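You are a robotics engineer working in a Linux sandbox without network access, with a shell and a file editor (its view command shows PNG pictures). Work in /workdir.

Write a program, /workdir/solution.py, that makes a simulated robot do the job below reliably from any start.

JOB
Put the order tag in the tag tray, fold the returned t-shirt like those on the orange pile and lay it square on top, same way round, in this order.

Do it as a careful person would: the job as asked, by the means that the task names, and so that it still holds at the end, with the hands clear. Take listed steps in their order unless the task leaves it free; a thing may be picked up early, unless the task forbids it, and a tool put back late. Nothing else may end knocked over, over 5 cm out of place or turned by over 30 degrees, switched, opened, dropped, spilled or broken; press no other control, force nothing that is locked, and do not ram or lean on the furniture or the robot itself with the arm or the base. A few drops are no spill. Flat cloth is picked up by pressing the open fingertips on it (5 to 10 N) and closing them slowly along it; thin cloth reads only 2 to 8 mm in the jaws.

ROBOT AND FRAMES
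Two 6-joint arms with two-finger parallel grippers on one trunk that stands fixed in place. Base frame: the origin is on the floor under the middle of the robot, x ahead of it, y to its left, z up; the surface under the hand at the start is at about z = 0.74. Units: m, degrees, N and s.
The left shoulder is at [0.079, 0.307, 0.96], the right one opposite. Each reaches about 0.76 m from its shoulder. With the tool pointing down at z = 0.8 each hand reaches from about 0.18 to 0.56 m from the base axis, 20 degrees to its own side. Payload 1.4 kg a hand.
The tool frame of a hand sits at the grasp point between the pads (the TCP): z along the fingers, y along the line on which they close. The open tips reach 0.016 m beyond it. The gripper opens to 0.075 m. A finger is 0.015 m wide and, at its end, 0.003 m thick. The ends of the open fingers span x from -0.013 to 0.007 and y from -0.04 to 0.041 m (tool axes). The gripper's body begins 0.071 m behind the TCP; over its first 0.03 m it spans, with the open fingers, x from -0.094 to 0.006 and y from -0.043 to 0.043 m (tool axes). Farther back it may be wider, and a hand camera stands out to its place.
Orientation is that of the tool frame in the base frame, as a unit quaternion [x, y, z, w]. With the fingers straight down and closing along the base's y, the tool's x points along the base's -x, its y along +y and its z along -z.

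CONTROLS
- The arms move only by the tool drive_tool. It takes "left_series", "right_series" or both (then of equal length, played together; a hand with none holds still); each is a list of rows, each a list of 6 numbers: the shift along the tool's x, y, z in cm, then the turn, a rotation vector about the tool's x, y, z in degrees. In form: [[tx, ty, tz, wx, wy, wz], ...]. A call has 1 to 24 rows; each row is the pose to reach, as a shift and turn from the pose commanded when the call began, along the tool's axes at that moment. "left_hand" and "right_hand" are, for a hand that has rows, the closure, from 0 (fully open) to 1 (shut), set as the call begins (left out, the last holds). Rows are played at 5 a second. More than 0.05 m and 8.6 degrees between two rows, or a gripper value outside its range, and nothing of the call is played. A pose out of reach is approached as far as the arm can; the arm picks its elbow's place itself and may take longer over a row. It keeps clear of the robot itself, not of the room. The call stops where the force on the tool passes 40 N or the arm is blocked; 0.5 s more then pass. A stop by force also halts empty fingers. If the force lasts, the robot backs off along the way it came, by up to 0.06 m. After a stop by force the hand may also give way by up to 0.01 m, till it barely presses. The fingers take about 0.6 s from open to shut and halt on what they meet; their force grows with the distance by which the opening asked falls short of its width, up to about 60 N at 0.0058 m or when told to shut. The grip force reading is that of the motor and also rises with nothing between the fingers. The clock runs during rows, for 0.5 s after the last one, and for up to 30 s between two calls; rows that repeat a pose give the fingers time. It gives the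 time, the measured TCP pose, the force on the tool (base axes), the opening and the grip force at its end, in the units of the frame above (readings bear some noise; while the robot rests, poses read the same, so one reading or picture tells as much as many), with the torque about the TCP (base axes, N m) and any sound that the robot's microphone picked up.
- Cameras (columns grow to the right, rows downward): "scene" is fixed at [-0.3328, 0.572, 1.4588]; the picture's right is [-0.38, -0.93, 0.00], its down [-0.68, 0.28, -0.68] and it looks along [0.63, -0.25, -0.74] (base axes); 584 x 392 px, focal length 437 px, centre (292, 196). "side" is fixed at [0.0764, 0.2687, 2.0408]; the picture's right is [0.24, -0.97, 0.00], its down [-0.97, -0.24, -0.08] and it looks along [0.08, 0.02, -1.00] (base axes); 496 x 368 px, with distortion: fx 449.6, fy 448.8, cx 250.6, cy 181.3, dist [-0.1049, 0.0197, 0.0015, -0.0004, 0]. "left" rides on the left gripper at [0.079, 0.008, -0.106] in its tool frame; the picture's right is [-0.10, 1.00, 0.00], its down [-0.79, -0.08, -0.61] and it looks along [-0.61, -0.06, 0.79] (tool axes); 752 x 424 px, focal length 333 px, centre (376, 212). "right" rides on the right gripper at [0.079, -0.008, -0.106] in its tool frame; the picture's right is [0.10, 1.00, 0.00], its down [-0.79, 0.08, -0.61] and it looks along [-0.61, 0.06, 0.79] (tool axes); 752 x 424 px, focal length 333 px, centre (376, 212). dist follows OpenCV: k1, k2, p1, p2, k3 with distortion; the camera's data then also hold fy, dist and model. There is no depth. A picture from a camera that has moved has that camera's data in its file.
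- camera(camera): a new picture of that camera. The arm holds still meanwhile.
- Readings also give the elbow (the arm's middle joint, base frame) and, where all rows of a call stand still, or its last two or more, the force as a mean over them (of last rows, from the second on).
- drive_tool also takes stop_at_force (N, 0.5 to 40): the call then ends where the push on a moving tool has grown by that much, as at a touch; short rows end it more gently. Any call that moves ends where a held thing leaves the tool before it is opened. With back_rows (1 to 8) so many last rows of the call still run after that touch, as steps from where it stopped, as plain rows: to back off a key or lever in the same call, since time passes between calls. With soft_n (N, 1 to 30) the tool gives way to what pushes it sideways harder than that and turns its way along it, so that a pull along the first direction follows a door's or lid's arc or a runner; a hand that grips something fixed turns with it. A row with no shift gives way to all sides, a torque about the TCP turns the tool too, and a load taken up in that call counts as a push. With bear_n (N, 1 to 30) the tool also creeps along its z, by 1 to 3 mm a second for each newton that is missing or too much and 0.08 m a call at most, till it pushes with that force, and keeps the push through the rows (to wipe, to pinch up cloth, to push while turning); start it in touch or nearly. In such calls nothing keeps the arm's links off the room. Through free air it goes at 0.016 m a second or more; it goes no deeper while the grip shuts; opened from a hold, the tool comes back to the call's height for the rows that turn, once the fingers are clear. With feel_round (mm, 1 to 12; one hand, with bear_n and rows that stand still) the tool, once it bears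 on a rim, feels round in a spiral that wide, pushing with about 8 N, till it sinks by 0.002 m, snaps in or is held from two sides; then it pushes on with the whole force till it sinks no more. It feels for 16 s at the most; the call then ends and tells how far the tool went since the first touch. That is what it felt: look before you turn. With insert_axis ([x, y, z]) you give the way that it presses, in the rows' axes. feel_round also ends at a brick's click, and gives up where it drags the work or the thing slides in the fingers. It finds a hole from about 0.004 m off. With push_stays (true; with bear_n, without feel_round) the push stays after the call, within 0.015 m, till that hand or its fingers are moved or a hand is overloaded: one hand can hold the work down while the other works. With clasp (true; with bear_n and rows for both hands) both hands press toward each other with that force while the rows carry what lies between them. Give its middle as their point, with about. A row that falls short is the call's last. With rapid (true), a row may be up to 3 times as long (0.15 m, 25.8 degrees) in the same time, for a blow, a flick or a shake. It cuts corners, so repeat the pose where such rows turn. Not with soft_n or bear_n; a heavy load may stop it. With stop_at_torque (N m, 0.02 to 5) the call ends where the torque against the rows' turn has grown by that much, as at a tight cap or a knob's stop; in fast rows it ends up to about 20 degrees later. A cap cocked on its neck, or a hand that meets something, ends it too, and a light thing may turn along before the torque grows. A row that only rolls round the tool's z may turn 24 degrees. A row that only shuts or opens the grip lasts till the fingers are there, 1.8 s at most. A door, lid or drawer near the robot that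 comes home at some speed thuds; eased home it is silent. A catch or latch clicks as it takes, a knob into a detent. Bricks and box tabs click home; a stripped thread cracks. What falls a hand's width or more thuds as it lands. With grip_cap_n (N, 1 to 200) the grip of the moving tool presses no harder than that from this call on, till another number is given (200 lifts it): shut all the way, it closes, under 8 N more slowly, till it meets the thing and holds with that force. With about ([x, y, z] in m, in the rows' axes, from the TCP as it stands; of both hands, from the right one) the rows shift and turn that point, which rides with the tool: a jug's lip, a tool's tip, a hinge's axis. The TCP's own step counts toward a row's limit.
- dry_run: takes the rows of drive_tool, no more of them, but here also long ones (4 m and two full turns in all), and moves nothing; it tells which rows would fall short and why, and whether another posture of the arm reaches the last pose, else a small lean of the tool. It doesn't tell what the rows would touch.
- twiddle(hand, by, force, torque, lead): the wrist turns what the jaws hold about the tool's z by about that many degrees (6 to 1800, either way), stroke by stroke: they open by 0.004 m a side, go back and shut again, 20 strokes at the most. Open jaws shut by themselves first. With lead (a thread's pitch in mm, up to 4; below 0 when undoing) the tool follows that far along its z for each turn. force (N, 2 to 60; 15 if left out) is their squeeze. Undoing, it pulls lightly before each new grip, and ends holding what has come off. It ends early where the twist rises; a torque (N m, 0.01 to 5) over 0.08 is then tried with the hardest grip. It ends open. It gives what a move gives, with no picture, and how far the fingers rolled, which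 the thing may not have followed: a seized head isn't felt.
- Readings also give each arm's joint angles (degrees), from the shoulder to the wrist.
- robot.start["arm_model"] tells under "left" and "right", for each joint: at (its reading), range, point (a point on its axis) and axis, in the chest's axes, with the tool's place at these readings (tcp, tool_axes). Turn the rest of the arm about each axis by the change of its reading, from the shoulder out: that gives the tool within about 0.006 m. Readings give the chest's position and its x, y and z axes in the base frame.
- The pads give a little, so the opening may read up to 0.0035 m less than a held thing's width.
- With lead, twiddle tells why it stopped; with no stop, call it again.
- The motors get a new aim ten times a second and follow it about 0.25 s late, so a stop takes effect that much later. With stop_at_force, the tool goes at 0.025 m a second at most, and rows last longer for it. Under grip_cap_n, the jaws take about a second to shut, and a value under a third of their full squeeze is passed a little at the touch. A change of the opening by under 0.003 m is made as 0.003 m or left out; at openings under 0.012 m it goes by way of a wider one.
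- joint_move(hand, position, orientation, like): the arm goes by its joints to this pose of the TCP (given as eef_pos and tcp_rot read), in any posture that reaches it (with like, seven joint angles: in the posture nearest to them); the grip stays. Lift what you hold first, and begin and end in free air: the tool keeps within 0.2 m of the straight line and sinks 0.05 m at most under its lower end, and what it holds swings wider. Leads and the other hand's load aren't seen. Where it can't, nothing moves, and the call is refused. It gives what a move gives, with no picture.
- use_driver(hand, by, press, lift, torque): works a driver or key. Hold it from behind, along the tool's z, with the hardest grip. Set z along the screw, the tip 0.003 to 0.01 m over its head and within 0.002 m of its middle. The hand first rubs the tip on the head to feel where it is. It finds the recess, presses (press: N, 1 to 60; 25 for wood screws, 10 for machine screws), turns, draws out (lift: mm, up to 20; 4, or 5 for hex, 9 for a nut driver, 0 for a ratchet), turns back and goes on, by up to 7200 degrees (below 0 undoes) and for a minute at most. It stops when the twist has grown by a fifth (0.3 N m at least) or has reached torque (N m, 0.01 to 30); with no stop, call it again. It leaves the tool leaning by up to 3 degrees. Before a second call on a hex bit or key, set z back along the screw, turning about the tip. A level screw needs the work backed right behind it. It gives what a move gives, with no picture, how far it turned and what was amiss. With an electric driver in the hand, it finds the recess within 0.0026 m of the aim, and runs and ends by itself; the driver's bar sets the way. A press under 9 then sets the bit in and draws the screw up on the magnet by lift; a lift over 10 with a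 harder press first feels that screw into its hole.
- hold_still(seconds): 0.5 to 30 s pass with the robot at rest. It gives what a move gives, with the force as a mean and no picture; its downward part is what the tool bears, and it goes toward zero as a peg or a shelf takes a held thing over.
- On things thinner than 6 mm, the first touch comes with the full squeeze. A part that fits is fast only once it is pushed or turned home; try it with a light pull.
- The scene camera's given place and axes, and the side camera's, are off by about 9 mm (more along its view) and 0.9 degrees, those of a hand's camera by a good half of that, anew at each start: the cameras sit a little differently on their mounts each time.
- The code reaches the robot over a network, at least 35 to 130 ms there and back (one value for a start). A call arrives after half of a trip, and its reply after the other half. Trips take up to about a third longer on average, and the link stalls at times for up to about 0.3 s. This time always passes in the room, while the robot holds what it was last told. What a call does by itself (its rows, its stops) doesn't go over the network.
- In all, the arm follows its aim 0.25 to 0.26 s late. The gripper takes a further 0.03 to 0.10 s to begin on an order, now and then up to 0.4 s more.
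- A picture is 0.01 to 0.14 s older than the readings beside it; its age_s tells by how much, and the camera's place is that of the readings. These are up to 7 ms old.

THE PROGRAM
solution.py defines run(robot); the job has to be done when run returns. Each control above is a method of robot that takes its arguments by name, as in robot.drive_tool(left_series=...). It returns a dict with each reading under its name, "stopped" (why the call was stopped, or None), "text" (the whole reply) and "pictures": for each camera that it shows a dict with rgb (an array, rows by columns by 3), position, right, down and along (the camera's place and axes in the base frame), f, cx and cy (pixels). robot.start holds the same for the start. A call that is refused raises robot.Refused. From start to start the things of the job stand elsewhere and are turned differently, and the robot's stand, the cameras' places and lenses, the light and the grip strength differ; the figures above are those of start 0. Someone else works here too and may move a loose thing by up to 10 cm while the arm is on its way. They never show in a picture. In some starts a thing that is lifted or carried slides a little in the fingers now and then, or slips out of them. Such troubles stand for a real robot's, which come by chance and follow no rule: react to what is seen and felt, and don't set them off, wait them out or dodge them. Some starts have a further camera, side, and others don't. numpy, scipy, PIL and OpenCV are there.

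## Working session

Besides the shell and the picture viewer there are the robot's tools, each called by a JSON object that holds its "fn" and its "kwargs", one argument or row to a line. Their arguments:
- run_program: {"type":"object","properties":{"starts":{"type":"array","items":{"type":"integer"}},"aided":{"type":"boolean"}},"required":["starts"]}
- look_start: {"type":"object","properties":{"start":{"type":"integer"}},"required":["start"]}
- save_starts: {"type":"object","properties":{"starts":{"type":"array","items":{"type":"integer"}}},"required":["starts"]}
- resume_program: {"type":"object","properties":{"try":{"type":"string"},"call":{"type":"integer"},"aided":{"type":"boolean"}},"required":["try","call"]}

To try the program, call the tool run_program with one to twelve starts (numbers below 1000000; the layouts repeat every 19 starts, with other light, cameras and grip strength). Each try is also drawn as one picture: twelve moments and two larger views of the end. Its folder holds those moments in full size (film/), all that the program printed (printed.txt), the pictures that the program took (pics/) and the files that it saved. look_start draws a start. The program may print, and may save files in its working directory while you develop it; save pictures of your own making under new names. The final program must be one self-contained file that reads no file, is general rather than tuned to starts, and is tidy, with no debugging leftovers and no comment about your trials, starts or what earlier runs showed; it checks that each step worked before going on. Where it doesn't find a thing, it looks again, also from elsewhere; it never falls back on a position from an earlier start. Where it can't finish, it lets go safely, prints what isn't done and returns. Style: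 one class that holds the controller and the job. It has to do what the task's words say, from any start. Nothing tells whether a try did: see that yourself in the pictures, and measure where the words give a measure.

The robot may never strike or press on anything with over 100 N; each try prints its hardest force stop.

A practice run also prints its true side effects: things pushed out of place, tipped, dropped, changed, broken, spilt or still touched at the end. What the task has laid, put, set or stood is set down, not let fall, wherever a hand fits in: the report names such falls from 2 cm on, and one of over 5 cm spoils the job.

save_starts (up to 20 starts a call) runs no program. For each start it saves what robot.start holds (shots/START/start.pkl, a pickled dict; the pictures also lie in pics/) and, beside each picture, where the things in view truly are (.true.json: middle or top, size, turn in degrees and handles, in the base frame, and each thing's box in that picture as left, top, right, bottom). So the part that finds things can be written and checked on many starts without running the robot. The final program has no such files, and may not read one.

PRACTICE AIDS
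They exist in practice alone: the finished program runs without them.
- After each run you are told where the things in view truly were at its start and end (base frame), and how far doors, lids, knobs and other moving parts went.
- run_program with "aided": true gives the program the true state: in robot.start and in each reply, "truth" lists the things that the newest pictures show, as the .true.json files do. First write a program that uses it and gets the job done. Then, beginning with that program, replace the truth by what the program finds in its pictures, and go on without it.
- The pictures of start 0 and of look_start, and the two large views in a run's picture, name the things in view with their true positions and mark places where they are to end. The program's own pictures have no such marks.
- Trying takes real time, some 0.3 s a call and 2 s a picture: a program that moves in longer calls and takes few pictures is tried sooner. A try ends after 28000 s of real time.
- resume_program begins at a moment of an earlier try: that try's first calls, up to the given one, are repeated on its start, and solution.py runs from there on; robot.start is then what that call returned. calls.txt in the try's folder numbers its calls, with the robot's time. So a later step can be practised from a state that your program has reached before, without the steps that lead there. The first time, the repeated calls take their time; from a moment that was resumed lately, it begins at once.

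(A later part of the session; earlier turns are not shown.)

View /workdir/tmp/m.png

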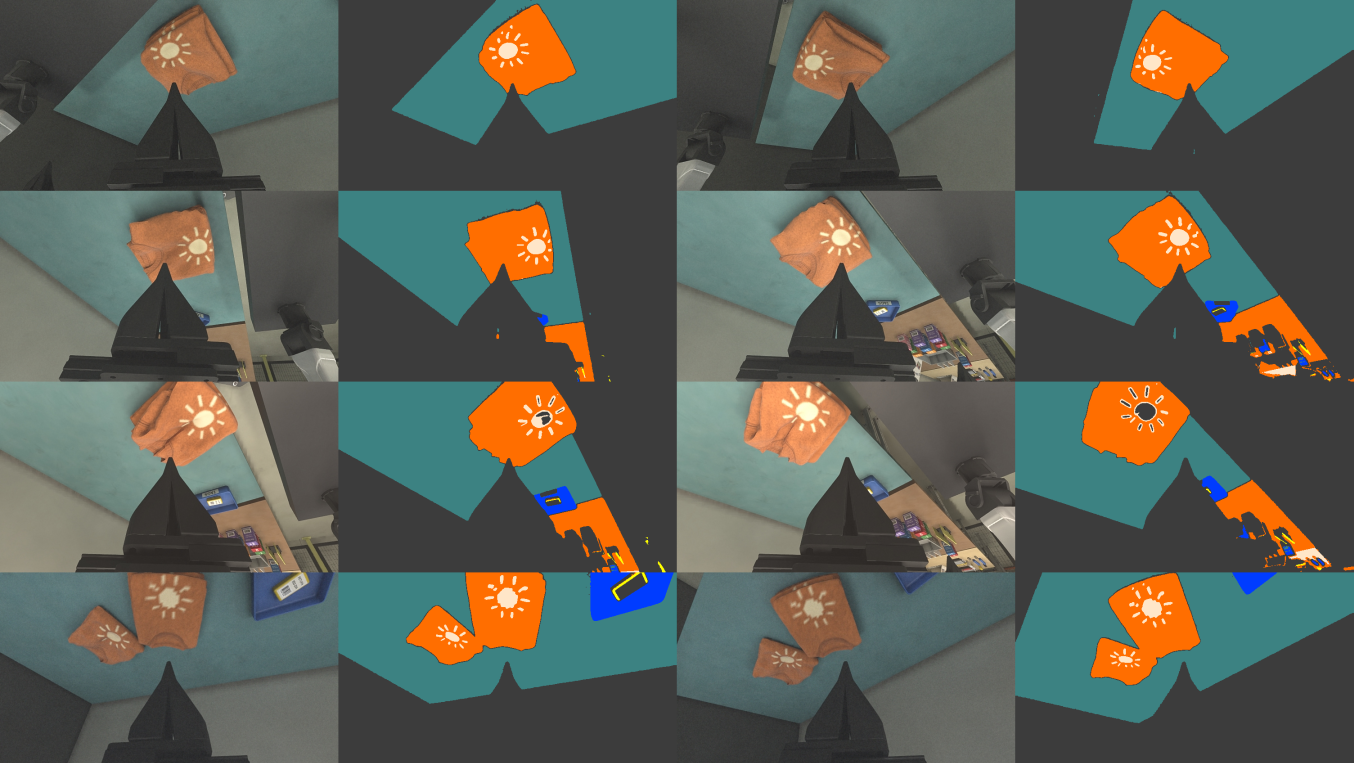

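```bash
cd /workdir && wc -l src/*.py && cat src/a_motion.py
```

```text
   433 src/a_motion.py
   350 src/b_seeing.py
   116 src/c_tag.py
   556 src/d_cloth.py
   130 src/e_fold.py
   359 src/f_pile.py
   134 src/g_job.py
     4 src/i_run.py
     1 src/s14.py
     1 src/s4.py
     6 src/x1.py
    10 src/x10.py
     1 src/x11.py
     5 src/x12.py
    43 src/x13.py
    28 src/x2.py
    16 src/x3.py
    29 src/x4.py
    22 src/x5.py
    20 src/x6.py
     6 src/x7.py
    17 src/x8.py
    19 src/x9.py
   102 src/z_dev.py
  2408 total
"""Put the order tag in its tray, then spread, fold and pile the returned t-shirt."""
import functools
import itertools

import cv2
import numpy as np
from scipy import ndimage
from scipy.spatial.transform import Rotation

# The robot: lengths in m, angles in degrees.
HANDS = ('left', 'right')
SIDES = {'left': 1, 'right': -1}
BASE = {'left': np.array([0.06, 0.3, 0.96]), 'right': np.array([0.06, -0.3, 0.96])}
TOOL_DOWN = np.diag([-1.0, 1.0, -1.0])
UP = np.array([0.0, 0.0, 1.0])
WRIST = np.array([-0.044, 0.0, -0.1663])
JOINT_LOW = np.array([-134.0, -84.0, 38.0, -84.0, -84.0, -113.0])
JOINT_HIGH = np.array([134.0, 114.0, 170.0, 84.0, 84.0, 113.0])
FINGER_TIP = 0.015
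FULL_OPENING = 0.075
# Balls (x, y, z, radius in the tool frame) round the gripper's rail, camera and wrist.
TOOL_BALLS = np.array([[-0.044, 0.0, -0.105, 0.045], [-0.044, 0.065, -0.1, 0.032], [-0.044, -0.065, -0.1, 0.032],
                       [0.083, 0.0, -0.113, 0.03], [-0.044, 0.0, -0.166, 0.05]])
# Balls round the forearm, the wrist and the tool, each in its own frame, which the other arm has to keep out of.
ARM_BALLS = (np.array([[-0.012, 0.0, -0.012, 0.064], [0.008, 0.0, 0.047, 0.081], [0.116, 0.0, 0.06, 0.042],
                       [0.185, 0.0, 0.064, 0.043], [0.243, 0.0, 0.06, 0.052]]),
             np.array([[0.065, 0.0, -0.067, 0.04]]),
             np.array([[-0.04, 0.0, -0.15, 0.036], [-0.077, 0.053, -0.066, 0.02], [-0.077, -0.053, -0.066, 0.02],
                       [-0.04, 0.0, -0.09, 0.035], [0.084, 0.0, -0.12, 0.024], [0.0, 0.0, -0.012, 0.04]]))
# Corners of the shut fingers' end, and of the fingers where they are widest, in the tool frame.
FINGER_END = np.array([[x, y, 0.016] for x in (-0.013, 0.007) for y in (-0.003, 0.003)])
FINGER_BODY = np.array([[x, y, -0.055] for x in (-0.08, 0.007) for y in (-0.034, 0.034)])
# Boxes are (x, y, turn, length, width, bottom, top).
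MOUNTING_PLATE = (0.052, 0.0, 0.0, 0.225, 0.83, 0.8, 0.912)
MAST = (-0.05, 0.0, 0.0, 0.22, 0.14, 0.0, 2.0)
ROBOT_PARTS = [MOUNTING_PLATE, MAST, *((*base[:2], 0.0, 0.13, 0.13, 0.84, 1.02) for base in BASE.values())]

# The things of the job: length, width, height.
TABLE_Z = 0.74
SIZES = {'tray': (0.15, 0.14, 0.035), 'tag': (0.062, 0.04, 0.018), 'pile': (0.212, 0.182, 0.058)}
CORNER_RADIUS = {'tray': 0.01, 'tag': 0.002, 'pile': 0.02}
PILE_FOOT = np.array([0.229, 0.189])
PILE_GYRATION = 0.073  # how far from its middle the table's friction acts on it
PILE_SUN = (-0.052, 0.0, 0.0)  # the print on the top shirt; the collar is towards x
SUN_RAYS = 10
PILE_RIM = PILE_FOOT / 2 * np.array([(x, y) for x in (-1, -0.5, 0, 0.5, 1) for y in (-1, -0.5, 0, 0.5, 1)
                                     if 1 in (abs(x), abs(y))])

# Half the outline of the spread t-shirt: along it from the hem, and across it from its middle line.
HALF_SHIRT = np.array([[0.0, 0.157], [0.25, 0.157], [0.248, 0.2], [0.338, 0.234], [0.385, 0.125], [0.432, 0.052]])
SHIRT = np.vstack([HALF_SHIRT, [[0.423, 0.0]], HALF_SHIRT[::-1] * [1, -1]])
BODY = np.array([[0.0, 0.155], [0.36, 0.155], [0.42, 0.07], [0.42, -0.07], [0.36, -0.155], [0.0, -0.155]])
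SHIRT_SUN = np.array([0.258, 0.0])
HEAP_AREA = 0.065
# Lays that a hold is from the one for folding, by what the left and right hands have and whether the back faces the robot.
LAYS_LEFT = {('hem', 'hem', True): 0.0, ('sleeve', 'sleeve', False): 0.7,
             ('sleeve', 'sleeve', True): 3.0, ('hem', 'hem', False): 3.2}
FOLD_AT = 0.091  # from the middle line to the folded sides
COLLAR_END = np.array([[0.405, FOLD_AT], [0.432, 0.052], [0.423, 0.0], [0.432, -0.052], [0.405, -FOLD_AT]])
STRIP = np.vstack([[0.0, FOLD_AT], COLLAR_END, [0.0, -FOLD_AT]])
ONE_SIDE_IN = np.vstack([STRIP[:4], SHIRT[-6:]])
PACKET = (0.222, 0.186, 0.03)  # the folded t-shirt's length, width and height
HALF_FOLD_AT = 0.211
LOADED_PILE = (*SIZES['pile'][:2], SIZES['pile'][2] + PACKET[2])

CELL = 0.0025
PINCH_REACH = 0.63
HIGH_REACH = 0.7
HANG_HEIGHT = 0.53
LAY_WIDTH = 0.44
ARMS_GAP = 0.02
MOST_LAYS = 16
MOST_TRIES = 5
MOST_PUSHES = 32
MOST_DRAGS = 6
PUSH_FRICTION = 0.15
PUSH_COST = 0.004  # what a push has to gain to be worth it
SLIDE_PRESS = 22  # N
SLIDE_OPENING = 0.06

# What a pixel shows.
OTHER, TABLE, TRAY, CLOTH, TAG, PRINT = range(6)
COLOUR = {'tray': TRAY, 'tag': TAG, 'pile': CLOTH}


class ShirtFolder:
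    """Two-armed controller and the job that it does."""

    def __init__(self, robot):
        self.robot = robot
        self.reading = robot.start
        self.command = {hand: self.read_pose(hand) for hand in HANDS}
        self.holding = dict.fromkeys(HANDS, False)
        self.fixed_cameras = [name for name in robot.start['pictures'] if name not in HANDS]
        self.casts = {name: self.cast_of(picture['rgb']) for name, picture in robot.start['pictures'].items()}
        self.errors = {name: np.zeros(len(self.doubts(name))) for name in (*HANDS, *self.fixed_cameras)}
        self.places = {}
        self.sizes = dict(SIZES)
        self.sun = np.array(PILE_SUN)  # the place of the topmost print, in the pile's frame
        self.homes = {}  # where the things stood that have been moved aside
        self.push_slack = {}  # per side of the pile, how much of a push's stroke is lost
        self.leniencies = itertools.count(0.0, 0.003)
        self.leniency = 0.0  # added to the tolerances for the folds; it grows with every new beginning
        self.table = None
        self.fixtures = ROBOT_PARTS
        self.chance = np.random.default_rng(0)

    # ------------------------------------------------------------------ geometry

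    @staticmethod
    def turn(axis, angle):
        """Rotation matrix about the x, y or z axis (0, 1 or 2)."""
        cos, sin = np.cos(np.radians(angle)), np.sin(np.radians(angle))
        i, j = (axis + 1) % 3, (axis + 2) % 3
        matrix = np.eye(3)
        matrix[i, i], matrix[i, j], matrix[j, i], matrix[j, j] = cos, -sin, sin, cos
        return matrix

    @staticmethod
    def direction(angle):
        return np.array([np.cos(np.radians(angle)), np.sin(np.radians(angle))])

    @staticmethod
    def bearing(vector):
        return np.degrees(np.arctan2(vector[1], vector[0]))

    @staticmethod
    def wrap(angle, period=360):
        return (angle + period / 2) % period - period / 2

    @staticmethod
    def point(xy, height):
        """The point at a height above the table."""
        return np.array([xy[0], xy[1], TABLE_Z + height])

    @staticmethod
    def between(first, second, share):
        """The pose a share of the way from one pose to another."""
        turn = Rotation.from_matrix(first[1].T @ second[1]).as_rotvec()
        return first[0] + share * (second[0] - first[0]), first[1] @ Rotation.from_rotvec(share * turn).as_matrix()

    @staticmethod
    def angle_between(first, second):
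        return np.degrees(np.arccos(np.clip((np.trace(first.T @ second) - 1) / 2, -1, 1)))

    def to_base(self, place, local):
        """Points of the frame at place (x, y, turn), in the base frame."""
        return np.asarray(local) @ self.turn(2, place[2])[:2, :2].T + np.asarray(place[:2])

    def to_local(self, place, points):
        return (np.asarray(points)[..., :2] - np.asarray(place[:2])) @ self.turn(2, place[2])[:2, :2]

    def place_in(self, place, local):
        """A place given in the frame at another place, in the base frame."""
        return np.r_[self.to_base(place, local[:2]), place[2] + local[2]]

    def outside(self, box, points):
        """How far points lie outside a box's footprint; negative within it."""
        excess = np.abs(self.to_local(box, points)) - np.array(box[3:5]) / 2
        return np.linalg.norm(np.maximum(excess, 0), axis=-1) + np.minimum(excess.max(axis=-1), 0)

    def box_of(self, thing):
        length, width, height = self.sizes[thing]
        return (*self.places[thing], length, width, TABLE_Z, TABLE_Z + height)

    def obstacles(self, things=('tray', 'pile')):
        return [self.box_of(thing) for thing in things if thing in self.places]

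    # ---------------------------------------------------------------- kinematics

    def attitude(self, heading, tilt=0.0):
        """Fingers down, tilted towards a heading and closing level, across it."""
        return self.turn(2, heading) @ self.turn(1, -tilt) @ TOOL_DOWN

    def azimuth(self, hand, position):
        return self.bearing(np.asarray(position[:2]) - BASE[hand][:2])

    @staticmethod
    def radius(hand, positions):
        return np.linalg.norm(np.asarray(positions)[..., :2] - BASE[hand][:2], axis=-1)

    def joints_for(self, hand, position, axes):
        """The six joint angles of a pose; beyond the arm's length, those of the stretched arm."""
        wrist = position + axes @ WRIST - BASE[hand]
        swing = self.bearing(wrist)
        local = self.turn(2, -swing) @ axes @ TOOL_DOWN
        pitch = np.arctan2(local[0, 2], local[2, 2])
        out = np.hypot(wrist[0], wrist[1]) - 0.02 + 0.074 * np.sin(pitch)
        up = wrist[2] + 0.074 * np.cos(pitch)
        upper, fore = 0.264, np.hypot(0.245, 0.06)
        cosine = min(1.0, max(-1.0, (out ** 2 + up ** 2 - upper ** 2 - fore ** 2) / (2 * upper * fore)))
        bend = np.arccos(cosine)
        shoulder = np.arctan2(out, up) - np.arctan2(fore * np.sin(bend), upper + fore * cosine)
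        elbow = bend + np.arctan2(0.06, 0.245)
        return np.array([swing, *np.degrees([shoulder, elbow, pitch + np.pi - shoulder - elbow,
                                             -np.arcsin(np.clip(local[1, 2], -1, 1)),
                                             np.arctan2(local[1, 0], local[1, 1])])])

    def chain(self, hand, joints):
        """The poses of the forearm, the wrist and the tool at these joint angles."""
        axes = self.turn(2, joints[0])
        shoulder = BASE[hand] + 0.02 * axes[:, 0]
        axes = axes @ self.turn(1, joints[1])
        forearm = shoulder + 0.264 * axes[:, 2], axes @ self.turn(1, joints[2] - 90)
        wrist = forearm[0] + forearm[1] @ [0.245, 0.0, 0.06], forearm[1] @ self.turn(1, joints[3] - 90)
        axes = wrist[1] @ self.turn(0, joints[4]) @ self.turn(2, joints[5]) @ TOOL_DOWN
        return forearm, wrist, (wrist[0] - 0.074 * wrist[1][:, 2] - axes @ WRIST, axes)

    def true_pose(self, hand, pose, errors):
        """Where the tool truly is at a pose as read."""
        position, axes = self.chain(hand, self.joints_for(hand, *pose) + errors[6:12])[2]
        tilt = self.turn(0, errors[15]) @ self.turn(1, errors[16])
        return BASE[hand] + errors[12:15] + tilt @ (position - BASE[hand]), tilt @ axes

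    def readings_for(self, hand, position, axes):
        """What the joints read when the tool truly is at a pose."""
        errors = self.errors[hand]
        back = self.turn(1, -errors[16]) @ self.turn(0, -errors[15])
        return self.joints_for(hand, BASE[hand] + back @ (position - BASE[hand] - errors[12:15]), back @ axes) - errors[6:12]

    def read_pose(self, hand):
        return (np.array(self.reading[hand + '_eef_pos'], float),
                Rotation.from_quat(self.reading[hand + '_tcp_rot']).as_matrix())

    def actual(self, hand):
        return self.true_pose(hand, self.read_pose(hand), self.errors[hand])

    def aimed(self, hand):
        return self.true_pose(hand, self.command[hand], self.errors[hand])

    def within_joints(self, hand, position, axes):
        joints = self.readings_for(hand, position, axes)
        return (joints > JOINT_LOW).all() and (joints < JOINT_HIGH).all()

    def reaches(self, hand, position, axes, things=('tray', 'pile')):
        """Whether the arm can take a pose with its gripper's body clear of the room."""
        if not self.within_joints(hand, position, axes):
            return False
        centres, radii = position + TOOL_BALLS[:, :3] @ axes.T, TOOL_BALLS[:, 3]
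        if (centres[:, 2] - radii).min() < TABLE_Z + 0.008:
            return False
        for box in self.fixtures + self.obstacles(things):
            rise = np.maximum(0, np.maximum(centres[:, 2] - box[6], box[5] - centres[:, 2]))
            if (rise < radii + 0.005).any() and (
                    np.hypot(np.maximum(self.outside(box, centres), 0), rise) < radii + 0.005).any():
                return False
        return True

    def lean(self, hand, position, axes):
        """The pose with these axes leaned in the arm's plane as little as it needs, or None."""
        position = np.asarray(position, float)
        plane = self.turn(2, self.azimuth(hand, position))
        for angle in itertools.chain([0], *((step, -step) for step in range(2, 42, 2)), range(42, 126, 2)):
            leaned = plane @ self.turn(1, -angle) @ plane.T @ axes
            if self.reaches(hand, position, leaned):
                return position, leaned
        return None

    def stance(self, hand, position, roll=0.0, tilt=0.0):
        """The most upright pose at a position, rolled away from the arm's plane, or None."""
        axes = self.attitude(self.azimuth(hand, position), tilt) @ self.turn(2, -roll)
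        return next(filter(None, (self.lean(hand, position, self.turn(1, back) @ axes) for back in (0, 12, 24, 36))), None)

    def level_stance(self, hand, position, headings, most_tilt=38):
        """The first pose with level fingertips, at one of the headings, that also has room above."""
        for heading in headings:
            for tilt in sorted(range(-38, most_tilt + 1, 2), key=abs):
                axes = self.attitude(heading, tilt)
                if all(self.reaches(hand, position + rise * UP, axes) for rise in (-0.004, 0.04)):
                    return position, axes
        return None

    def balls(self, hand, pose):
        links = self.chain(hand, self.joints_for(hand, *pose))
        return np.vstack([np.c_[position + balls[:, :3] @ axes.T, balls[:, 3]]
                          for (position, axes), balls in zip(links, ARM_BALLS)])

    def arms_gap(self, poses):
        """The room between the two arms at these poses."""
        left, right = (self.balls(hand, poses[hand]) for hand in HANDS)
        return (np.linalg.norm(left[:, None, :3] - right[:, :3], axis=2) - left[:, None, 3] - right[:, 3]).min()

    def least_gap(self, ways):
        """The least room between the arms while they follow their waypoints; one with a single one stays there."""
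        count = max(map(len, ways.values()))
        ways = {hand: way + way[-1:] * (count - len(way)) for hand, way in ways.items()}
        return min(self.arms_gap({hand: self.between(way[leg], way[leg + 1], share) for hand, way in ways.items()})
                   for leg in range(count - 1) for share in (0.25, 0.5, 0.75, 1.0))

    # -------------------------------------------------------------------- motion

    def call(self, control, **arguments):
        reply = getattr(self.robot, control)(**arguments)
        if 'left_eef_pos' in reply:
            self.reading = reply
        return reply

    def rows_through(self, ways, speed):
        """Poses, a fifth of a second apart, that lead the hands through their waypoints together."""
        now = {hand: self.aimed(hand) for hand in ways}
        rows = {hand: [now[hand]] for hand in ways}
        stride, swing = speed / 5, 8.2 * max(1.0, speed / 0.24)

        def steps(first, second, slack):
            return int(np.ceil(max(1e-6, *(max(np.linalg.norm(second[hand][0] - first[hand][0]) / (slack * stride),
                                               self.angle_between(first[hand][1], second[hand][1]) / swing)
                                           for hand in ways))))

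        for waypoints in zip(*ways.values()):
            if any(pose is None for pose in waypoints):
                raise RuntimeError('a place is out of reach')
            goal = dict(zip(ways, waypoints))
            count = steps(now, goal, 1.0)
            for step in range(1, count + 1):
                last = {hand: rows[hand][-1] for hand in ways}
                poses = {hand: self.between(now[hand], goal[hand], step / count) for hand in ways}
                if step < count:
                    poses = {hand: self.lean(hand, *pose) or pose for hand, pose in poses.items()}
                parts = steps(last, poses, 1.001)
                for hand in ways:
                    rows[hand] += [self.between(last[hand], poses[hand], (part + 1) / parts) for part in range(parts)]
            now = goal
        return {hand: poses[1:] for hand, poses in rows.items()}

    def move(self, ways, speed=0.235, opening=None, lag=0.035, **options):
        """Lead hands through waypoints; whether they got to the end."""
        rows = self.rows_through(ways, speed)
        if speed > 0.24:
            options['rapid'] = True
        for start in range(0, len(next(iter(rows.values()))), 24):
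            arguments = dict(options)
            for hand, poses in rows.items():
                position, axes = self.command[hand]
                poses = [self.chain(hand, self.readings_for(hand, *pose))[2] for pose in poses[start:start + 24]]
                arguments[hand + '_series'] = [
                    [*(100 * axes.T @ (spot - position)).tolist(),
                     *Rotation.from_matrix(axes.T @ turned).as_rotvec(degrees=True).tolist()] for spot, turned in poses]
                if opening is not None:
                    arguments[hand + '_hand'] = 1 - opening / FULL_OPENING
                self.command[hand] = poses[-1]
            stopped = self.call('drive_tool', **arguments)['stopped']
            if not all([self.keep_track(hand, stopped, 'bear_n' in options, lag) for hand in rows]):
                return False
        return True

    def keep_track(self, hand, stopped, bearing, lag):
        """Square the remembered command with the readings; False if the call fell short."""
        command, read = self.command[hand], self.read_pose(hand)
        if bearing and not stopped:
            way = command[1][:, 2]
            self.command[hand] = command[0] + way * (way @ (read[0] - command[0]) + 0.005), command[1]
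        elif stopped or np.linalg.norm(command[0] - read[0]) > lag or self.angle_between(command[1], read[1]) > 290 * lag:
            self.command[hand] = read
            return False
        elif not self.holding[hand] and read[0][2] > TABLE_Z + 0.05:
            self.command[hand] = self.between(command, read, 0.2)
        return True

    def set_jaws(self, hands, opening, **options):
        return self.move({hand: [self.aimed(hand)] for hand in hands}, opening=opening, **options)

    def way_over(self, hand, goal, height):
        """Waypoints to a pose: up to a height, round the shoulder and down."""
        start = self.aimed(hand)
        ends = [self.lean(hand, np.array([*pose[0][:2], max(pose[0][2], TABLE_Z + height)]), pose[1]) or pose
                for pose in (start, goal)]
        first, last = (self.joints_for(hand, *pose) for pose in ends)
        way = [ends[0]]
        for share in (0.25, 0.5, 0.75):
            position, axes = self.chain(hand, first + share * (last - first))[2]
            position[2] = max(position[2], TABLE_Z + height)
            way.append(self.lean(hand, position, axes) or (position, axes))
        return [pose for pose, before in zip(way + [ends[1], goal], [start] + way + [ends[1]])
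                if pose is goal or np.linalg.norm(pose[0] - before[0]) > 0.002
                or self.angle_between(pose[1], before[1]) > 1]

    def gap_on_way(self, hand, way, still):
        """The least room that a hand's way leaves to the other arm, which stays at a pose."""
        return self.least_gap({hand: [self.aimed(hand), *way], self.other(hand): [still]})

    def is_clear(self, hand, way):
        """Whether a hand's way leaves the other arm enough room, or no less than it has."""
        now = {hand: self.aimed(hand) for hand in HANDS}
        return self.gap_on_way(hand, way, now[self.other(hand)]) > min(0.04, max(self.arms_gap(now) - 0.003, 0.012))

    def step_apart(self):
        """Move both hands a little, never downward, so that the arms get more room."""
        now, options = {hand: self.aimed(hand) for hand in HANDS}, []
        for _ in range(60):
            ways = {hand: [pose, self.lean(hand, pose[0] + self.chance.uniform((-0.06, -0.06, 0.01), 0.06), pose[1])]
                    for hand, pose in now.items()}
            if all(way[1] and self.angle_between(way[0][1], way[1][1]) < 25 for way in ways.values()):
                goal = {hand: way[1] for hand, way in ways.items()}
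                options.append((min(self.least_gap(ways), 0.05) + 0.5 * min(self.arms_gap(goal), 0.08), goal))
        if options:
            self.move({hand: [pose] for hand, pose in max(options, key=lambda option: option[0])[1].items()}, 0.15)

    def travel(self, hand, goal, height=0.13, opening=None, speed=0.4):
        """Take an empty hand to a pose, moving the other one aside if it is in the way."""
        if goal is None:
            raise RuntimeError('a place is out of reach')
        other = self.other(hand)
        for _ in range(6):
            way = self.way_over(hand, goal, height)
            clear = self.is_clear(hand, way)
            if not clear and not self.holding[other]:
                aside = self.way_over(other, self.rest_pose(other), 0.2)
                clear = self.is_clear(other, aside) and self.move({other: aside}, speed)
            if clear and self.move({hand: way}, speed, opening):
                return
            self.step_apart()
        raise RuntimeError('an arm is held up on its way')

    def raise_hands(self, hands, rise):
        poses = {hand: self.aimed(hand) for hand in hands}
        return self.move({hand: [self.lean(hand, position + rise * UP, axes) or (position + rise * UP, axes)]
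                          for hand, (position, axes) in poses.items()})

    @staticmethod
    def other(hand):
        return HANDS[hand == 'left']

    def raised(self, hand, azimuth, radius, height, roll=0.0, tilt=0.0):
        """A pose in the air, given round the shoulder."""
        return self.stance(hand, self.point(BASE[hand][:2] + radius * self.direction(azimuth), height), roll, tilt)

    def rest_pose(self, hand):
        return self.raised(hand, 45 if hand == 'left' else -45, 0.24, 0.3)

    def rest(self, hands=HANDS):
        for hand in sorted(hands, key=lambda hand: -self.gap_on_way(
                hand, self.way_over(hand, self.rest_pose(hand), 0.2), self.aimed(self.other(hand)))):
            self.travel(hand, self.rest_pose(hand), 0.2)
```

```bash
cd /workdir && cat src/b_seeing.py
```

```text
    # -------------------------------------------------------------------- seeing

    @staticmethod
    def hues(rgb):
        """Per pixel, the logarithms of red and of blue against green, and green itself."""
        image = cv2.GaussianBlur(rgb.astype(np.float32), (0, 0), 1.0) + 4
        return np.log(image[..., 0] / image[..., 1]), np.log(image[..., 2] / image[..., 1]), image[..., 1]

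    def cast_of(self, rgb):
        """A camera's colour cast, going by the robot's black parts in its picture."""
        red, blue, green = self.hues(rgb)
        dark = green < np.percentile(green, 15)
        return np.median(red[dark]), np.median(blue[dark])

    def classify(self, rgb, cast):
        """What each pixel shows, going by its hue against the table's, and its redness."""
        red, blue, green = self.hues(rgb)
        teal = (red - cast[0] < -0.13) & (np.abs(blue - cast[1]) < 0.13) & (green > 50)
        table_red, table_blue, table_green = ([np.median(channel[teal]) for channel in (red, blue, green)]
                                              if teal.sum() > 500 else (cast[0] - 0.23, cast[1], 110))
        red, blue = red - table_red - 0.23, blue - table_blue - 0.02
        labels = np.full(red.shape, OTHER, np.uint8)
        labels[(red < -0.125) & (np.abs(blue) < 0.2) & (green > 30)] = TABLE
        labels[(blue > 0.15) & (red < 0)] = TRAY
        labels[(red > 0.09) & (blue < -0.1)] = CLOTH
        labels[(red > 0) & (red < 0.24) & (blue < -0.1) & (green > 1.08 * table_green)] = PRINT
        labels[(blue < -0.33) & (red > -0.15) & (red < 0.16) & (green > 0.85 * table_green)] = TAG
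        # The floor has the print's colour too, but no cloth round it.
        count, patches = cv2.connectedComponents((labels == PRINT).astype(np.uint8))
        rings = ndimage.maximum_filter(patches, 7) * (patches == 0)
        framed = np.bincount(rings[labels == CLOTH], minlength=count) > 0.5 * np.bincount(rings.ravel(), minlength=count)
        labels[(patches > 0) & ~framed[patches]] = OTHER
        return labels, red

    def shoot(self, camera):
        """A new picture with what is needed to place its camera."""
        picture = self.call('camera', camera=camera)['pictures'][camera]
        labels, red = self.classify(picture['rgb'], self.casts[camera])
        return {'camera': camera, 'labels': labels, 'red': red, 'rgb': picture['rgb'],
                'focal': np.array([picture['f'], picture.get('fy') or picture['f']]),
                'centre': np.array([picture['cx'], picture['cy']]), 'dist': picture.get('dist'),
                'position': np.array(picture['position']),
                'axes': np.array([picture['right'], picture['down'], picture['along']]),
                'tool': self.read_pose(camera) if camera in HANDS else None}

    def eye(self, view, errors=None):
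        """The true position and axes of a picture's camera."""
        errors = self.errors[view['camera']] if errors is None else errors
        turn = Rotation.from_rotvec(errors[:3], degrees=True).as_matrix()
        if view['tool'] is None:
            return view['position'] + errors[3:6], view['axes'] @ turn.T
        read, read_axes = view['tool']
        position, axes = self.true_pose(view['camera'], view['tool'], errors)
        return (position + axes @ (read_axes.T @ (view['position'] - read) + errors[3:6]),
                view['axes'] @ (axes @ turn @ read_axes.T).T)

    def pixels_of(self, view, points):
        """Where points appear in a picture; far outside it if they lie behind the camera."""
        position, axes = self.eye(view)
        local = (np.asarray(points) - position) @ axes.T
        flat = local[..., :2] / np.maximum(local[..., 2:], 1e-3)
        if view['dist'] is not None:
            k1, k2, p1, p2, k3 = view['dist']
            x, y = flat[..., 0], flat[..., 1]
            square = np.minimum(x * x + y * y, 1.5)
            gain = 1 + square * (k1 + square * (k2 + square * k3))
            flat = np.stack([x * gain + 2 * p1 * x * y + p2 * (square + 2 * x * x),
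                             y * gain + p1 * (square + 2 * y * y) + 2 * p2 * x * y], -1)
        return np.clip(flat * view['focal'] + view['centre'], -5000, 5000)

    @staticmethod
    def rays_of(view, pixels):
        """Pixels as undistorted rays in the camera's axes."""
        flat = (np.asarray(pixels, float).reshape(-1, 2) - view['centre']) / view['focal']
        if view['dist'] is not None and len(flat):
            flat = cv2.undistortPoints(flat[:, None], np.eye(3), np.array(view['dist'], float))[:, 0]
        return np.c_[flat, np.ones(len(flat))]

    def on_plane(self, view, rays, height):
        """Where rays meet the level plane at a height above the table."""
        position, axes = self.eye(view)
        rays = rays @ axes
        return position[:2] + rays[:, :2] * (TABLE_Z + height - position[2]) / np.minimum(rays[:, 2:], -0.02)

    def sample(self, view, image, grid, height, border=0):
        """An image of a view, read at a grid of places in a level plane."""
        pixels = self.pixels_of(view, np.dstack([grid, np.full(grid.shape[:2], TABLE_Z + height)])).astype(np.float32)
        mode = cv2.INTER_NEAREST if image.dtype == np.uint8 else cv2.INTER_LINEAR
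        return cv2.remap(image, pixels, None, mode, borderValue=border)

    @staticmethod
    def grid(low, high, step):
        return np.dstack(np.meshgrid(np.arange(low[0], high[0], step), np.arange(low[1], high[1], step), indexing='ij'))

    @staticmethod
    def morph(mask, operation, size):
        kernel = cv2.getStructuringElement(cv2.MORPH_ELLIPSE, (size, size))
        return cv2.morphologyEx(mask.astype(np.uint8), operation, kernel) > 0

    @staticmethod
    def outlines(mask):
        contours = cv2.findContours(mask.astype(np.uint8), cv2.RETR_EXTERNAL, cv2.CHAIN_APPROX_NONE)[0]
        return [contour[:, 0] for contour in contours]

    @staticmethod
    def thinned(points, count):
        return points[::max(1, int(np.ceil(len(points) / count)))]

    def solid(self, thing, place):
        """Points round the foot and the top of a thing that stands at a place."""
        (length, width, height), radius = self.sizes[thing], CORNER_RADIUS[thing]
        rim = self.direction(np.arange(15, 360, 30)).T
        rim = self.to_base(place, np.sign(rim) * (np.array([length, width]) / 2 - radius) + 1.035 * radius * rim)
        return np.vstack([np.c_[rim, np.full(len(rim), TABLE_Z + rise)] for rise in (0, height)])

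    def blobs(self, view, thing):
        """Patches of a thing's colour on the table: their middles, areas and edges against the table."""
        labels = view['labels']
        mask = labels == COLOUR[thing]
        if thing == 'pile':
            mask |= (labels == PRINT) & self.morph(mask, cv2.MORPH_DILATE, 7)
        backdrop = (labels == TABLE) | ((labels == TRAY) & (thing == 'tag'))
        backdrop = self.morph(self.morph(backdrop, cv2.MORPH_OPEN, 3), cv2.MORPH_DILATE, 9)
        backdrop[:3], backdrop[-3:], backdrop[:, :3], backdrop[:, -3:] = False, False, False, False
        found = []
        for outline in self.outlines(self.morph(mask, cv2.MORPH_CLOSE, 5)):
            edge = outline[backdrop[outline[:, 1], outline[:, 0]]]
            if len(edge) < max(15, 0.25 * len(outline)):
                continue
            plan = self.on_plane(view, self.rays_of(view, outline), self.sizes[thing][2] / 2)
            middle = (plan.min(axis=0) + plan.max(axis=0)) / 2
            area = cv2.contourArea(cv2.convexHull(plan.astype(np.float32))) / np.prod(self.sizes[thing][:2])
            if self.outside(self.table, middle) < 0.02 and 0.25 < area < 4:
                found.append({'middle': middle, 'whole': len(edge) / len(outline), 'plan': plan,
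                              'rays': self.rays_of(view, self.thinned(edge, 50)),
                              'sun': self.sun_in(view, outline, self.sizes[thing][2]) if thing == 'pile' else None})
        return found

    def sun_in(self, view, outline, height):
        """The ray to the print's disc, if it shows whole within an outline."""
        for patch in self.outlines(self.morph(view['labels'] == PRINT, cv2.MORPH_OPEN, 3)):
            if len(patch) < 12 or cv2.pointPolygonTest(outline, patch.mean(axis=0), False) < 0:
                continue
            rays = self.rays_of(view, patch)
            plan = self.on_plane(view, rays, height).astype(np.float32)
            area, radius = cv2.contourArea(plan), cv2.minEnclosingCircle(plan * 1000)[1] / 1000
            if 0.02 < radius < 0.034 and area > 0.66 * np.pi * radius ** 2:
                return rays.mean(axis=0)
        return None

    def read_print(self, views, guess, height):
        """The place of the print on a folded shirt, near a guess, with the nearest turn that its rays allow; or None."""
        near, far = (self.grid((-half, -half), (half + 0.001, half + 0.001), 0.002) for half in (0.072, 0.2))
        radii, angles = np.linalg.norm(near, axis=-1), SUN_RAYS * np.arctan2(near[..., 1], near[..., 0])
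        ring, disc = np.abs(radii - 0.051) < 0.019, radii < 0.026
        kernels = np.float32([ring * np.cos(angles) / ring.sum(), ring * np.sin(angles) / ring.sum(), disc / disc.sum()])
        likely, found = np.exp(-(far ** 2).sum(axis=-1) / 0.15 ** 2), []
        for view in views:
            printed = np.float32(self.sample(view, view['labels'], self.to_base(guess, far), height) == PRINT)
            cos, sin, filled = (cv2.filter2D(printed, -1, kernel, borderType=cv2.BORDER_CONSTANT).ravel() for kernel in kernels)
            best = (np.hypot(cos, sin) * filled * likely.ravel()).argmax()
            if np.hypot(cos[best], sin[best]) > 0.04 and filled[best] > 0.25:
                found.append([*far.reshape(-1, 2)[best], cos[best], sin[best]])
        if 2 * len(found) <= len(views) or np.ptp(found, axis=0)[:2].max() > 0.05:
            return None
        mean = np.mean(found, axis=0)
        return self.place_in(guess, (*mean[:2], self.bearing(-mean[2:]) / SUN_RAYS))

    def shape_misfit(self, view, eye, thing, place, blob):
        """How many pixels a patch's edge, and the print in it, lie from where a thing at a place has them."""
        local = (self.solid(thing, place) - eye[0]) @ eye[1].T
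        flat = local[:, :2] / np.maximum(local[:, 2:], 0.02)
        hull = flat[cv2.convexHull(flat.astype(np.float32), returnPoints=False)[:, 0]]
        normals = (np.roll(hull, -1, axis=0) - hull) @ [[0, -1], [1, 0]]
        normals /= np.linalg.norm(normals, axis=1, keepdims=True) + 1e-12
        misses = (blob['rays'][:, :2] @ normals.T - (hull * normals).sum(axis=1)).max(axis=1) * view['focal'][0] + 0.5
        if blob['sun'] is None:
            return misses
        sun = eye[1] @ (self.point(self.to_base(place, self.sun[:2]), self.sizes[thing][2]) - eye[0])
        return np.r_[misses, np.tile((blob['sun'][:2] - sun[:2] / max(sun[2], 0.02)) * view['focal'], 20)]

    def table_rim(self, view):
        """Rays along the borders of the table's colour that no thing of the job makes."""
        labels = view['labels']
        keep = ~self.morph(self.morph((labels == TRAY) | (labels == TAG) | (view['red'] > 0.3), cv2.MORPH_OPEN, 3),
                           cv2.MORPH_DILATE, 15)
        keep[:4], keep[-4:], keep[:, :4], keep[:, -4:] = False, False, False, False
        rim = [outline for outline in self.outlines(self.morph(labels == TABLE, cv2.MORPH_OPEN, 5)) if len(outline) > 150]
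        rim = np.vstack(rim + [np.zeros((0, 2), int)])
        rays = self.rays_of(view, rim[keep[rim[:, 1], rim[:, 0]]])
        return self.thinned(rays[np.abs(self.rim_misfit(view, self.eye(view), self.table, rays)) < 30], 150)

    def rim_misfit(self, view, eye, table, rays):
        """How many pixels the rays pass from the nearest edge of the table."""
        corners = self.to_base(table, np.array([[1, 1], [1, -1], [-1, -1], [-1, 1]]) * np.array(table[3:5]) / 2)
        corners = (np.c_[corners, np.full(4, TABLE_Z)] - eye[0]) @ eye[1].T
        lines = np.cross(corners, np.roll(corners, -1, axis=0))
        misses = rays @ (lines / np.linalg.norm(lines[:, :2], axis=1, keepdims=True)).T * view['focal'][0] + 0.5
        return misses[np.arange(len(rays)), np.abs(misses).argmin(axis=1)]

    @staticmethod
    def adjust(start, spread, terms, scales):
        """Robust least squares. Terms are (indices, function of those values, weight); spread is the prior's."""
        values = np.array(start, float)
        for scale in scales:
            normal, slope = np.diag(spread ** -2.0), (values - start) / spread ** 2
            for indices, misfit, weight in terms:
                residual = misfit(values[indices])
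                nudges = np.diag(1e-3 * spread[indices])
                jacobian = np.stack([(misfit(values[indices] + nudge) - residual) / nudge.sum() for nudge in nudges], 1)
                jacobian[np.abs(jacobian * spread[indices]).max(axis=1) > 1000] = 0
                weights = weight / (1 + (residual / scale) ** 2) ** 2
                normal[np.ix_(indices, indices)] += jacobian.T @ (weights[:, None] * jacobian)
                slope[indices] += jacobian.T @ (weights * residual)
            values -= np.linalg.solve(normal, slope)
        return values

    def find_table(self, views):
        """The rectangle that holds the most of the table's colour and the least else."""
        grid = self.grid((-0.6, -1.3), (1.4, 1.3), 0.01)
        seen = np.array([self.sample(view, view['labels'], grid, 0, 255) for view in views])
        score = np.clip((seen == TABLE).sum(axis=0) - 0.6 * (seen == OTHER).sum(axis=0), -1, 1)
        points, score = grid[score != 0], score[score != 0]
        best = (0, None)
        for turn in np.arange(-45.0, 45.0):
            cells = np.round(self.to_local((0, 0, turn), points) * 100).astype(int) + 200
            limits = np.array([[0, 400], [0, 400]])
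            for axis in (0, 1, 0, 1):
                within = (cells[:, 1 - axis] >= limits[1 - axis, 0]) & (cells[:, 1 - axis] <= limits[1 - axis, 1])
                gains = score[within] if limits.max() < 400 else np.maximum(score[within], 0) - 0.1
                total = np.cumsum(np.bincount(cells[within, axis], gains, 400))
                end = (total - np.minimum.accumulate(total)).argmax()
                limits[axis] = end - total[end::-1].argmin() + 1, end
            gain = total[end] - total[:end + 1].min()
            if gain > best[0]:
                best = gain, (*self.to_base((0, 0, turn), limits.mean(axis=1) / 100 - 2), turn,
                              *(np.diff(limits)[:, 0] + 1) / 100)
        if best[0] < 1000:
            raise RuntimeError('the table is not to be seen')
        self.table = np.array(best[1])

    def wall(self):
        """A box for the wall at the table's right end, with a margin for the forearm."""
        turn = self.table[2] + 90 * (self.table[4] > self.table[3])
        left = self.direction(turn) * np.sign(self.direction(turn)[1])
        return (*(self.table[:2] - (max(self.table[3:]) / 2 + 0.47) * left), turn, 1.0, 4.0, 0.0, 3.0)

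    def sightings(self, views, thing, near, within=0.09):
        """For each view that shows it, the patch of a thing that is near a place."""
        found = []
        for view in views:
            blobs = [blob for blob in self.blobs(view, thing) if np.linalg.norm(blob['middle'] - near[:2]) < within]
            if blobs:
                found.append((view, max(blobs, key=lambda blob: len(blob['plan']))))
        return found

    def locate(self, views, thing, tolerance=1.5):
        """Find a thing where its shape best explains the pictures; whether it was found."""
        middles = []
        for blob in sorted((blob for view in views for blob in self.blobs(view, thing)), key=lambda blob: -blob['whole']):
            if all(np.linalg.norm(blob['middle'] - middle) > 0.07 for middle in middles):
                middles.append(blob['middle'])
        best = (0, None)
        for middle in middles[:4]:
            terms = [(np.arange(3), lambda place, view=view, eye=self.eye(view), blob=blob:
                      self.shape_misfit(view, eye, thing, place, blob), 1.0)
                     for view, blob in self.sightings(views, thing, middle)]
            for turn in range(0, 360 if thing == 'pile' else 180, 45):
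                place = self.adjust([*middle, turn], np.array([0.05, 0.05, 60]), terms,
                                    np.geomspace(40, 2 * tolerance, 9))
                support = np.concatenate([1 / (1 + (misfit(place) / tolerance) ** 2) for _, misfit, _ in terms])
                if support.sum() > 15 and support.sum() * support.mean() > best[0]:
                    best = support.sum() * support.mean(), place
        if best[1] is not None:
            self.places[thing] = best[1]
        return best[1] is not None

    @staticmethod
    def doubts(camera):
        """Likely errors of a camera's turn and place; on a hand also of the joints, and of the base's place and tilt."""
        if camera in HANDS:
            return [0.5] * 3 + [0.005] * 3 + [2.0] * 6 + [0.01, 0.01, 0.003, 1.0, 1.0]
        return [0.9] * 3 + [0.01] * 3

    def calibrate(self, views):
        """Fit the errors of the arms and cameras, the table and the things to all pictures at once."""
        names = [*self.errors, *self.places, 'table']
        blocks = [*map(np.zeros_like, self.errors.values()), *self.places.values(), self.table]
        spreads = [*map(self.doubts, self.errors), *[[0.04, 0.04, 20]] * len(self.places), [0.04, 0.04, 4, 0.06, 0.06]]
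        index = dict(zip(names, np.split(np.arange(sum(map(len, blocks))), np.cumsum([len(b) for b in blocks]))))
        terms = []
        for view in views:
            rays = self.table_rim(view)
            if len(rays):
                terms.append((np.r_[index[view['camera']], index['table']], lambda values, view=view, rays=rays:
                              self.rim_misfit(view, self.eye(view, values[:-5]), values[-5:], rays), 0.03))
        for thing, place in self.places.items():
            for view, blob in self.sightings(views, thing, place):
                terms.append((np.r_[index[view['camera']], index[thing]],
                              lambda values, view=view, thing=thing, blob=blob: self.shape_misfit(
                                  view, self.eye(view, values[:-3]), thing, values[-3:], blob),
                              0.03 if thing == 'pile' else 0.08))
        values = self.adjust(np.concatenate(blocks), np.concatenate(spreads), terms, np.geomspace(40, 2.5, 14))
        self.errors = {name: values[index[name]] for name in self.errors}
        self.places = {thing: values[index[thing]] for thing in self.places}
        self.table = values[index['table']]

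    def lookout(self, hand, target, swing=0.0, distance=0.3, height=0.3, roll=0.0):
        """A pose from which a hand's camera sees a place on the table past the fingers."""
        limits = (-62, 115) if hand == 'left' else (-115, 62)
        azimuth, far = np.clip(self.azimuth(hand, target) + swing, *limits), self.radius(hand, target)
        for radius in np.arange(np.clip(far - distance, np.clip(far - 0.12, 0.17, 0.23), 0.4), 0.16, -0.03):
            tilt = self.bearing((height, far - radius)) - self.bearing((height, distance))
            pose = self.raised(hand, azimuth, radius, height, roll, max(tilt, 0))
            if pose:
                return pose
        return self.rest_pose(hand)

    def peek(self, hand, pose):
        self.travel(hand, pose, 0.18, opening=0.0)
        return self.shoot(hand)

    def survey(self):
        """Look all round, find the table, the tray, the tag and the pile, and calibrate on them."""
        self.move({hand: [self.rest_pose(hand)] for hand in HANDS}, opening=0.0)
        views = [self.shoot(camera) for camera in (*self.fixed_cameras, *HANDS)]
        for hand, side in zip(HANDS, (1, -1)):
            views += [self.peek(hand, self.raised(hand, side * azimuth, 0.2, 0.3)) for azimuth in (70, 5, -45)]
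            self.rest([hand])
        self.find_table(views)
        self.fixtures = [*ROBOT_PARTS, self.wall()]
        for thing in ('tray', 'tag'):
            self.locate(views, thing, 8)
        self.calibrate(views)
        self.locate(views, 'pile', 4)
        for hand in HANDS:
            targets = sorted([place[:2] for place in self.places.values()] + [np.array(self.table[:2])],
                             key=lambda target: self.azimuth(hand, target))
            for target, roll in zip(targets, itertools.cycle((35, -35))):
                if self.radius(hand, target) < 0.85:
                    views.append(self.peek(hand, self.lookout(hand, target, -roll / 2, 0.08, 0.19, roll)))
                    views.append(self.peek(hand, self.lookout(hand, target, roll / 4, 0.25, 0.36, -roll / 2)))
            self.rest([hand])
        for tolerance in (5, 2):
            for thing in SIZES:
                self.locate(views, thing, tolerance)
            self.calibrate(views)
        self.fixtures = [*ROBOT_PARTS, self.wall()]
        return views
```

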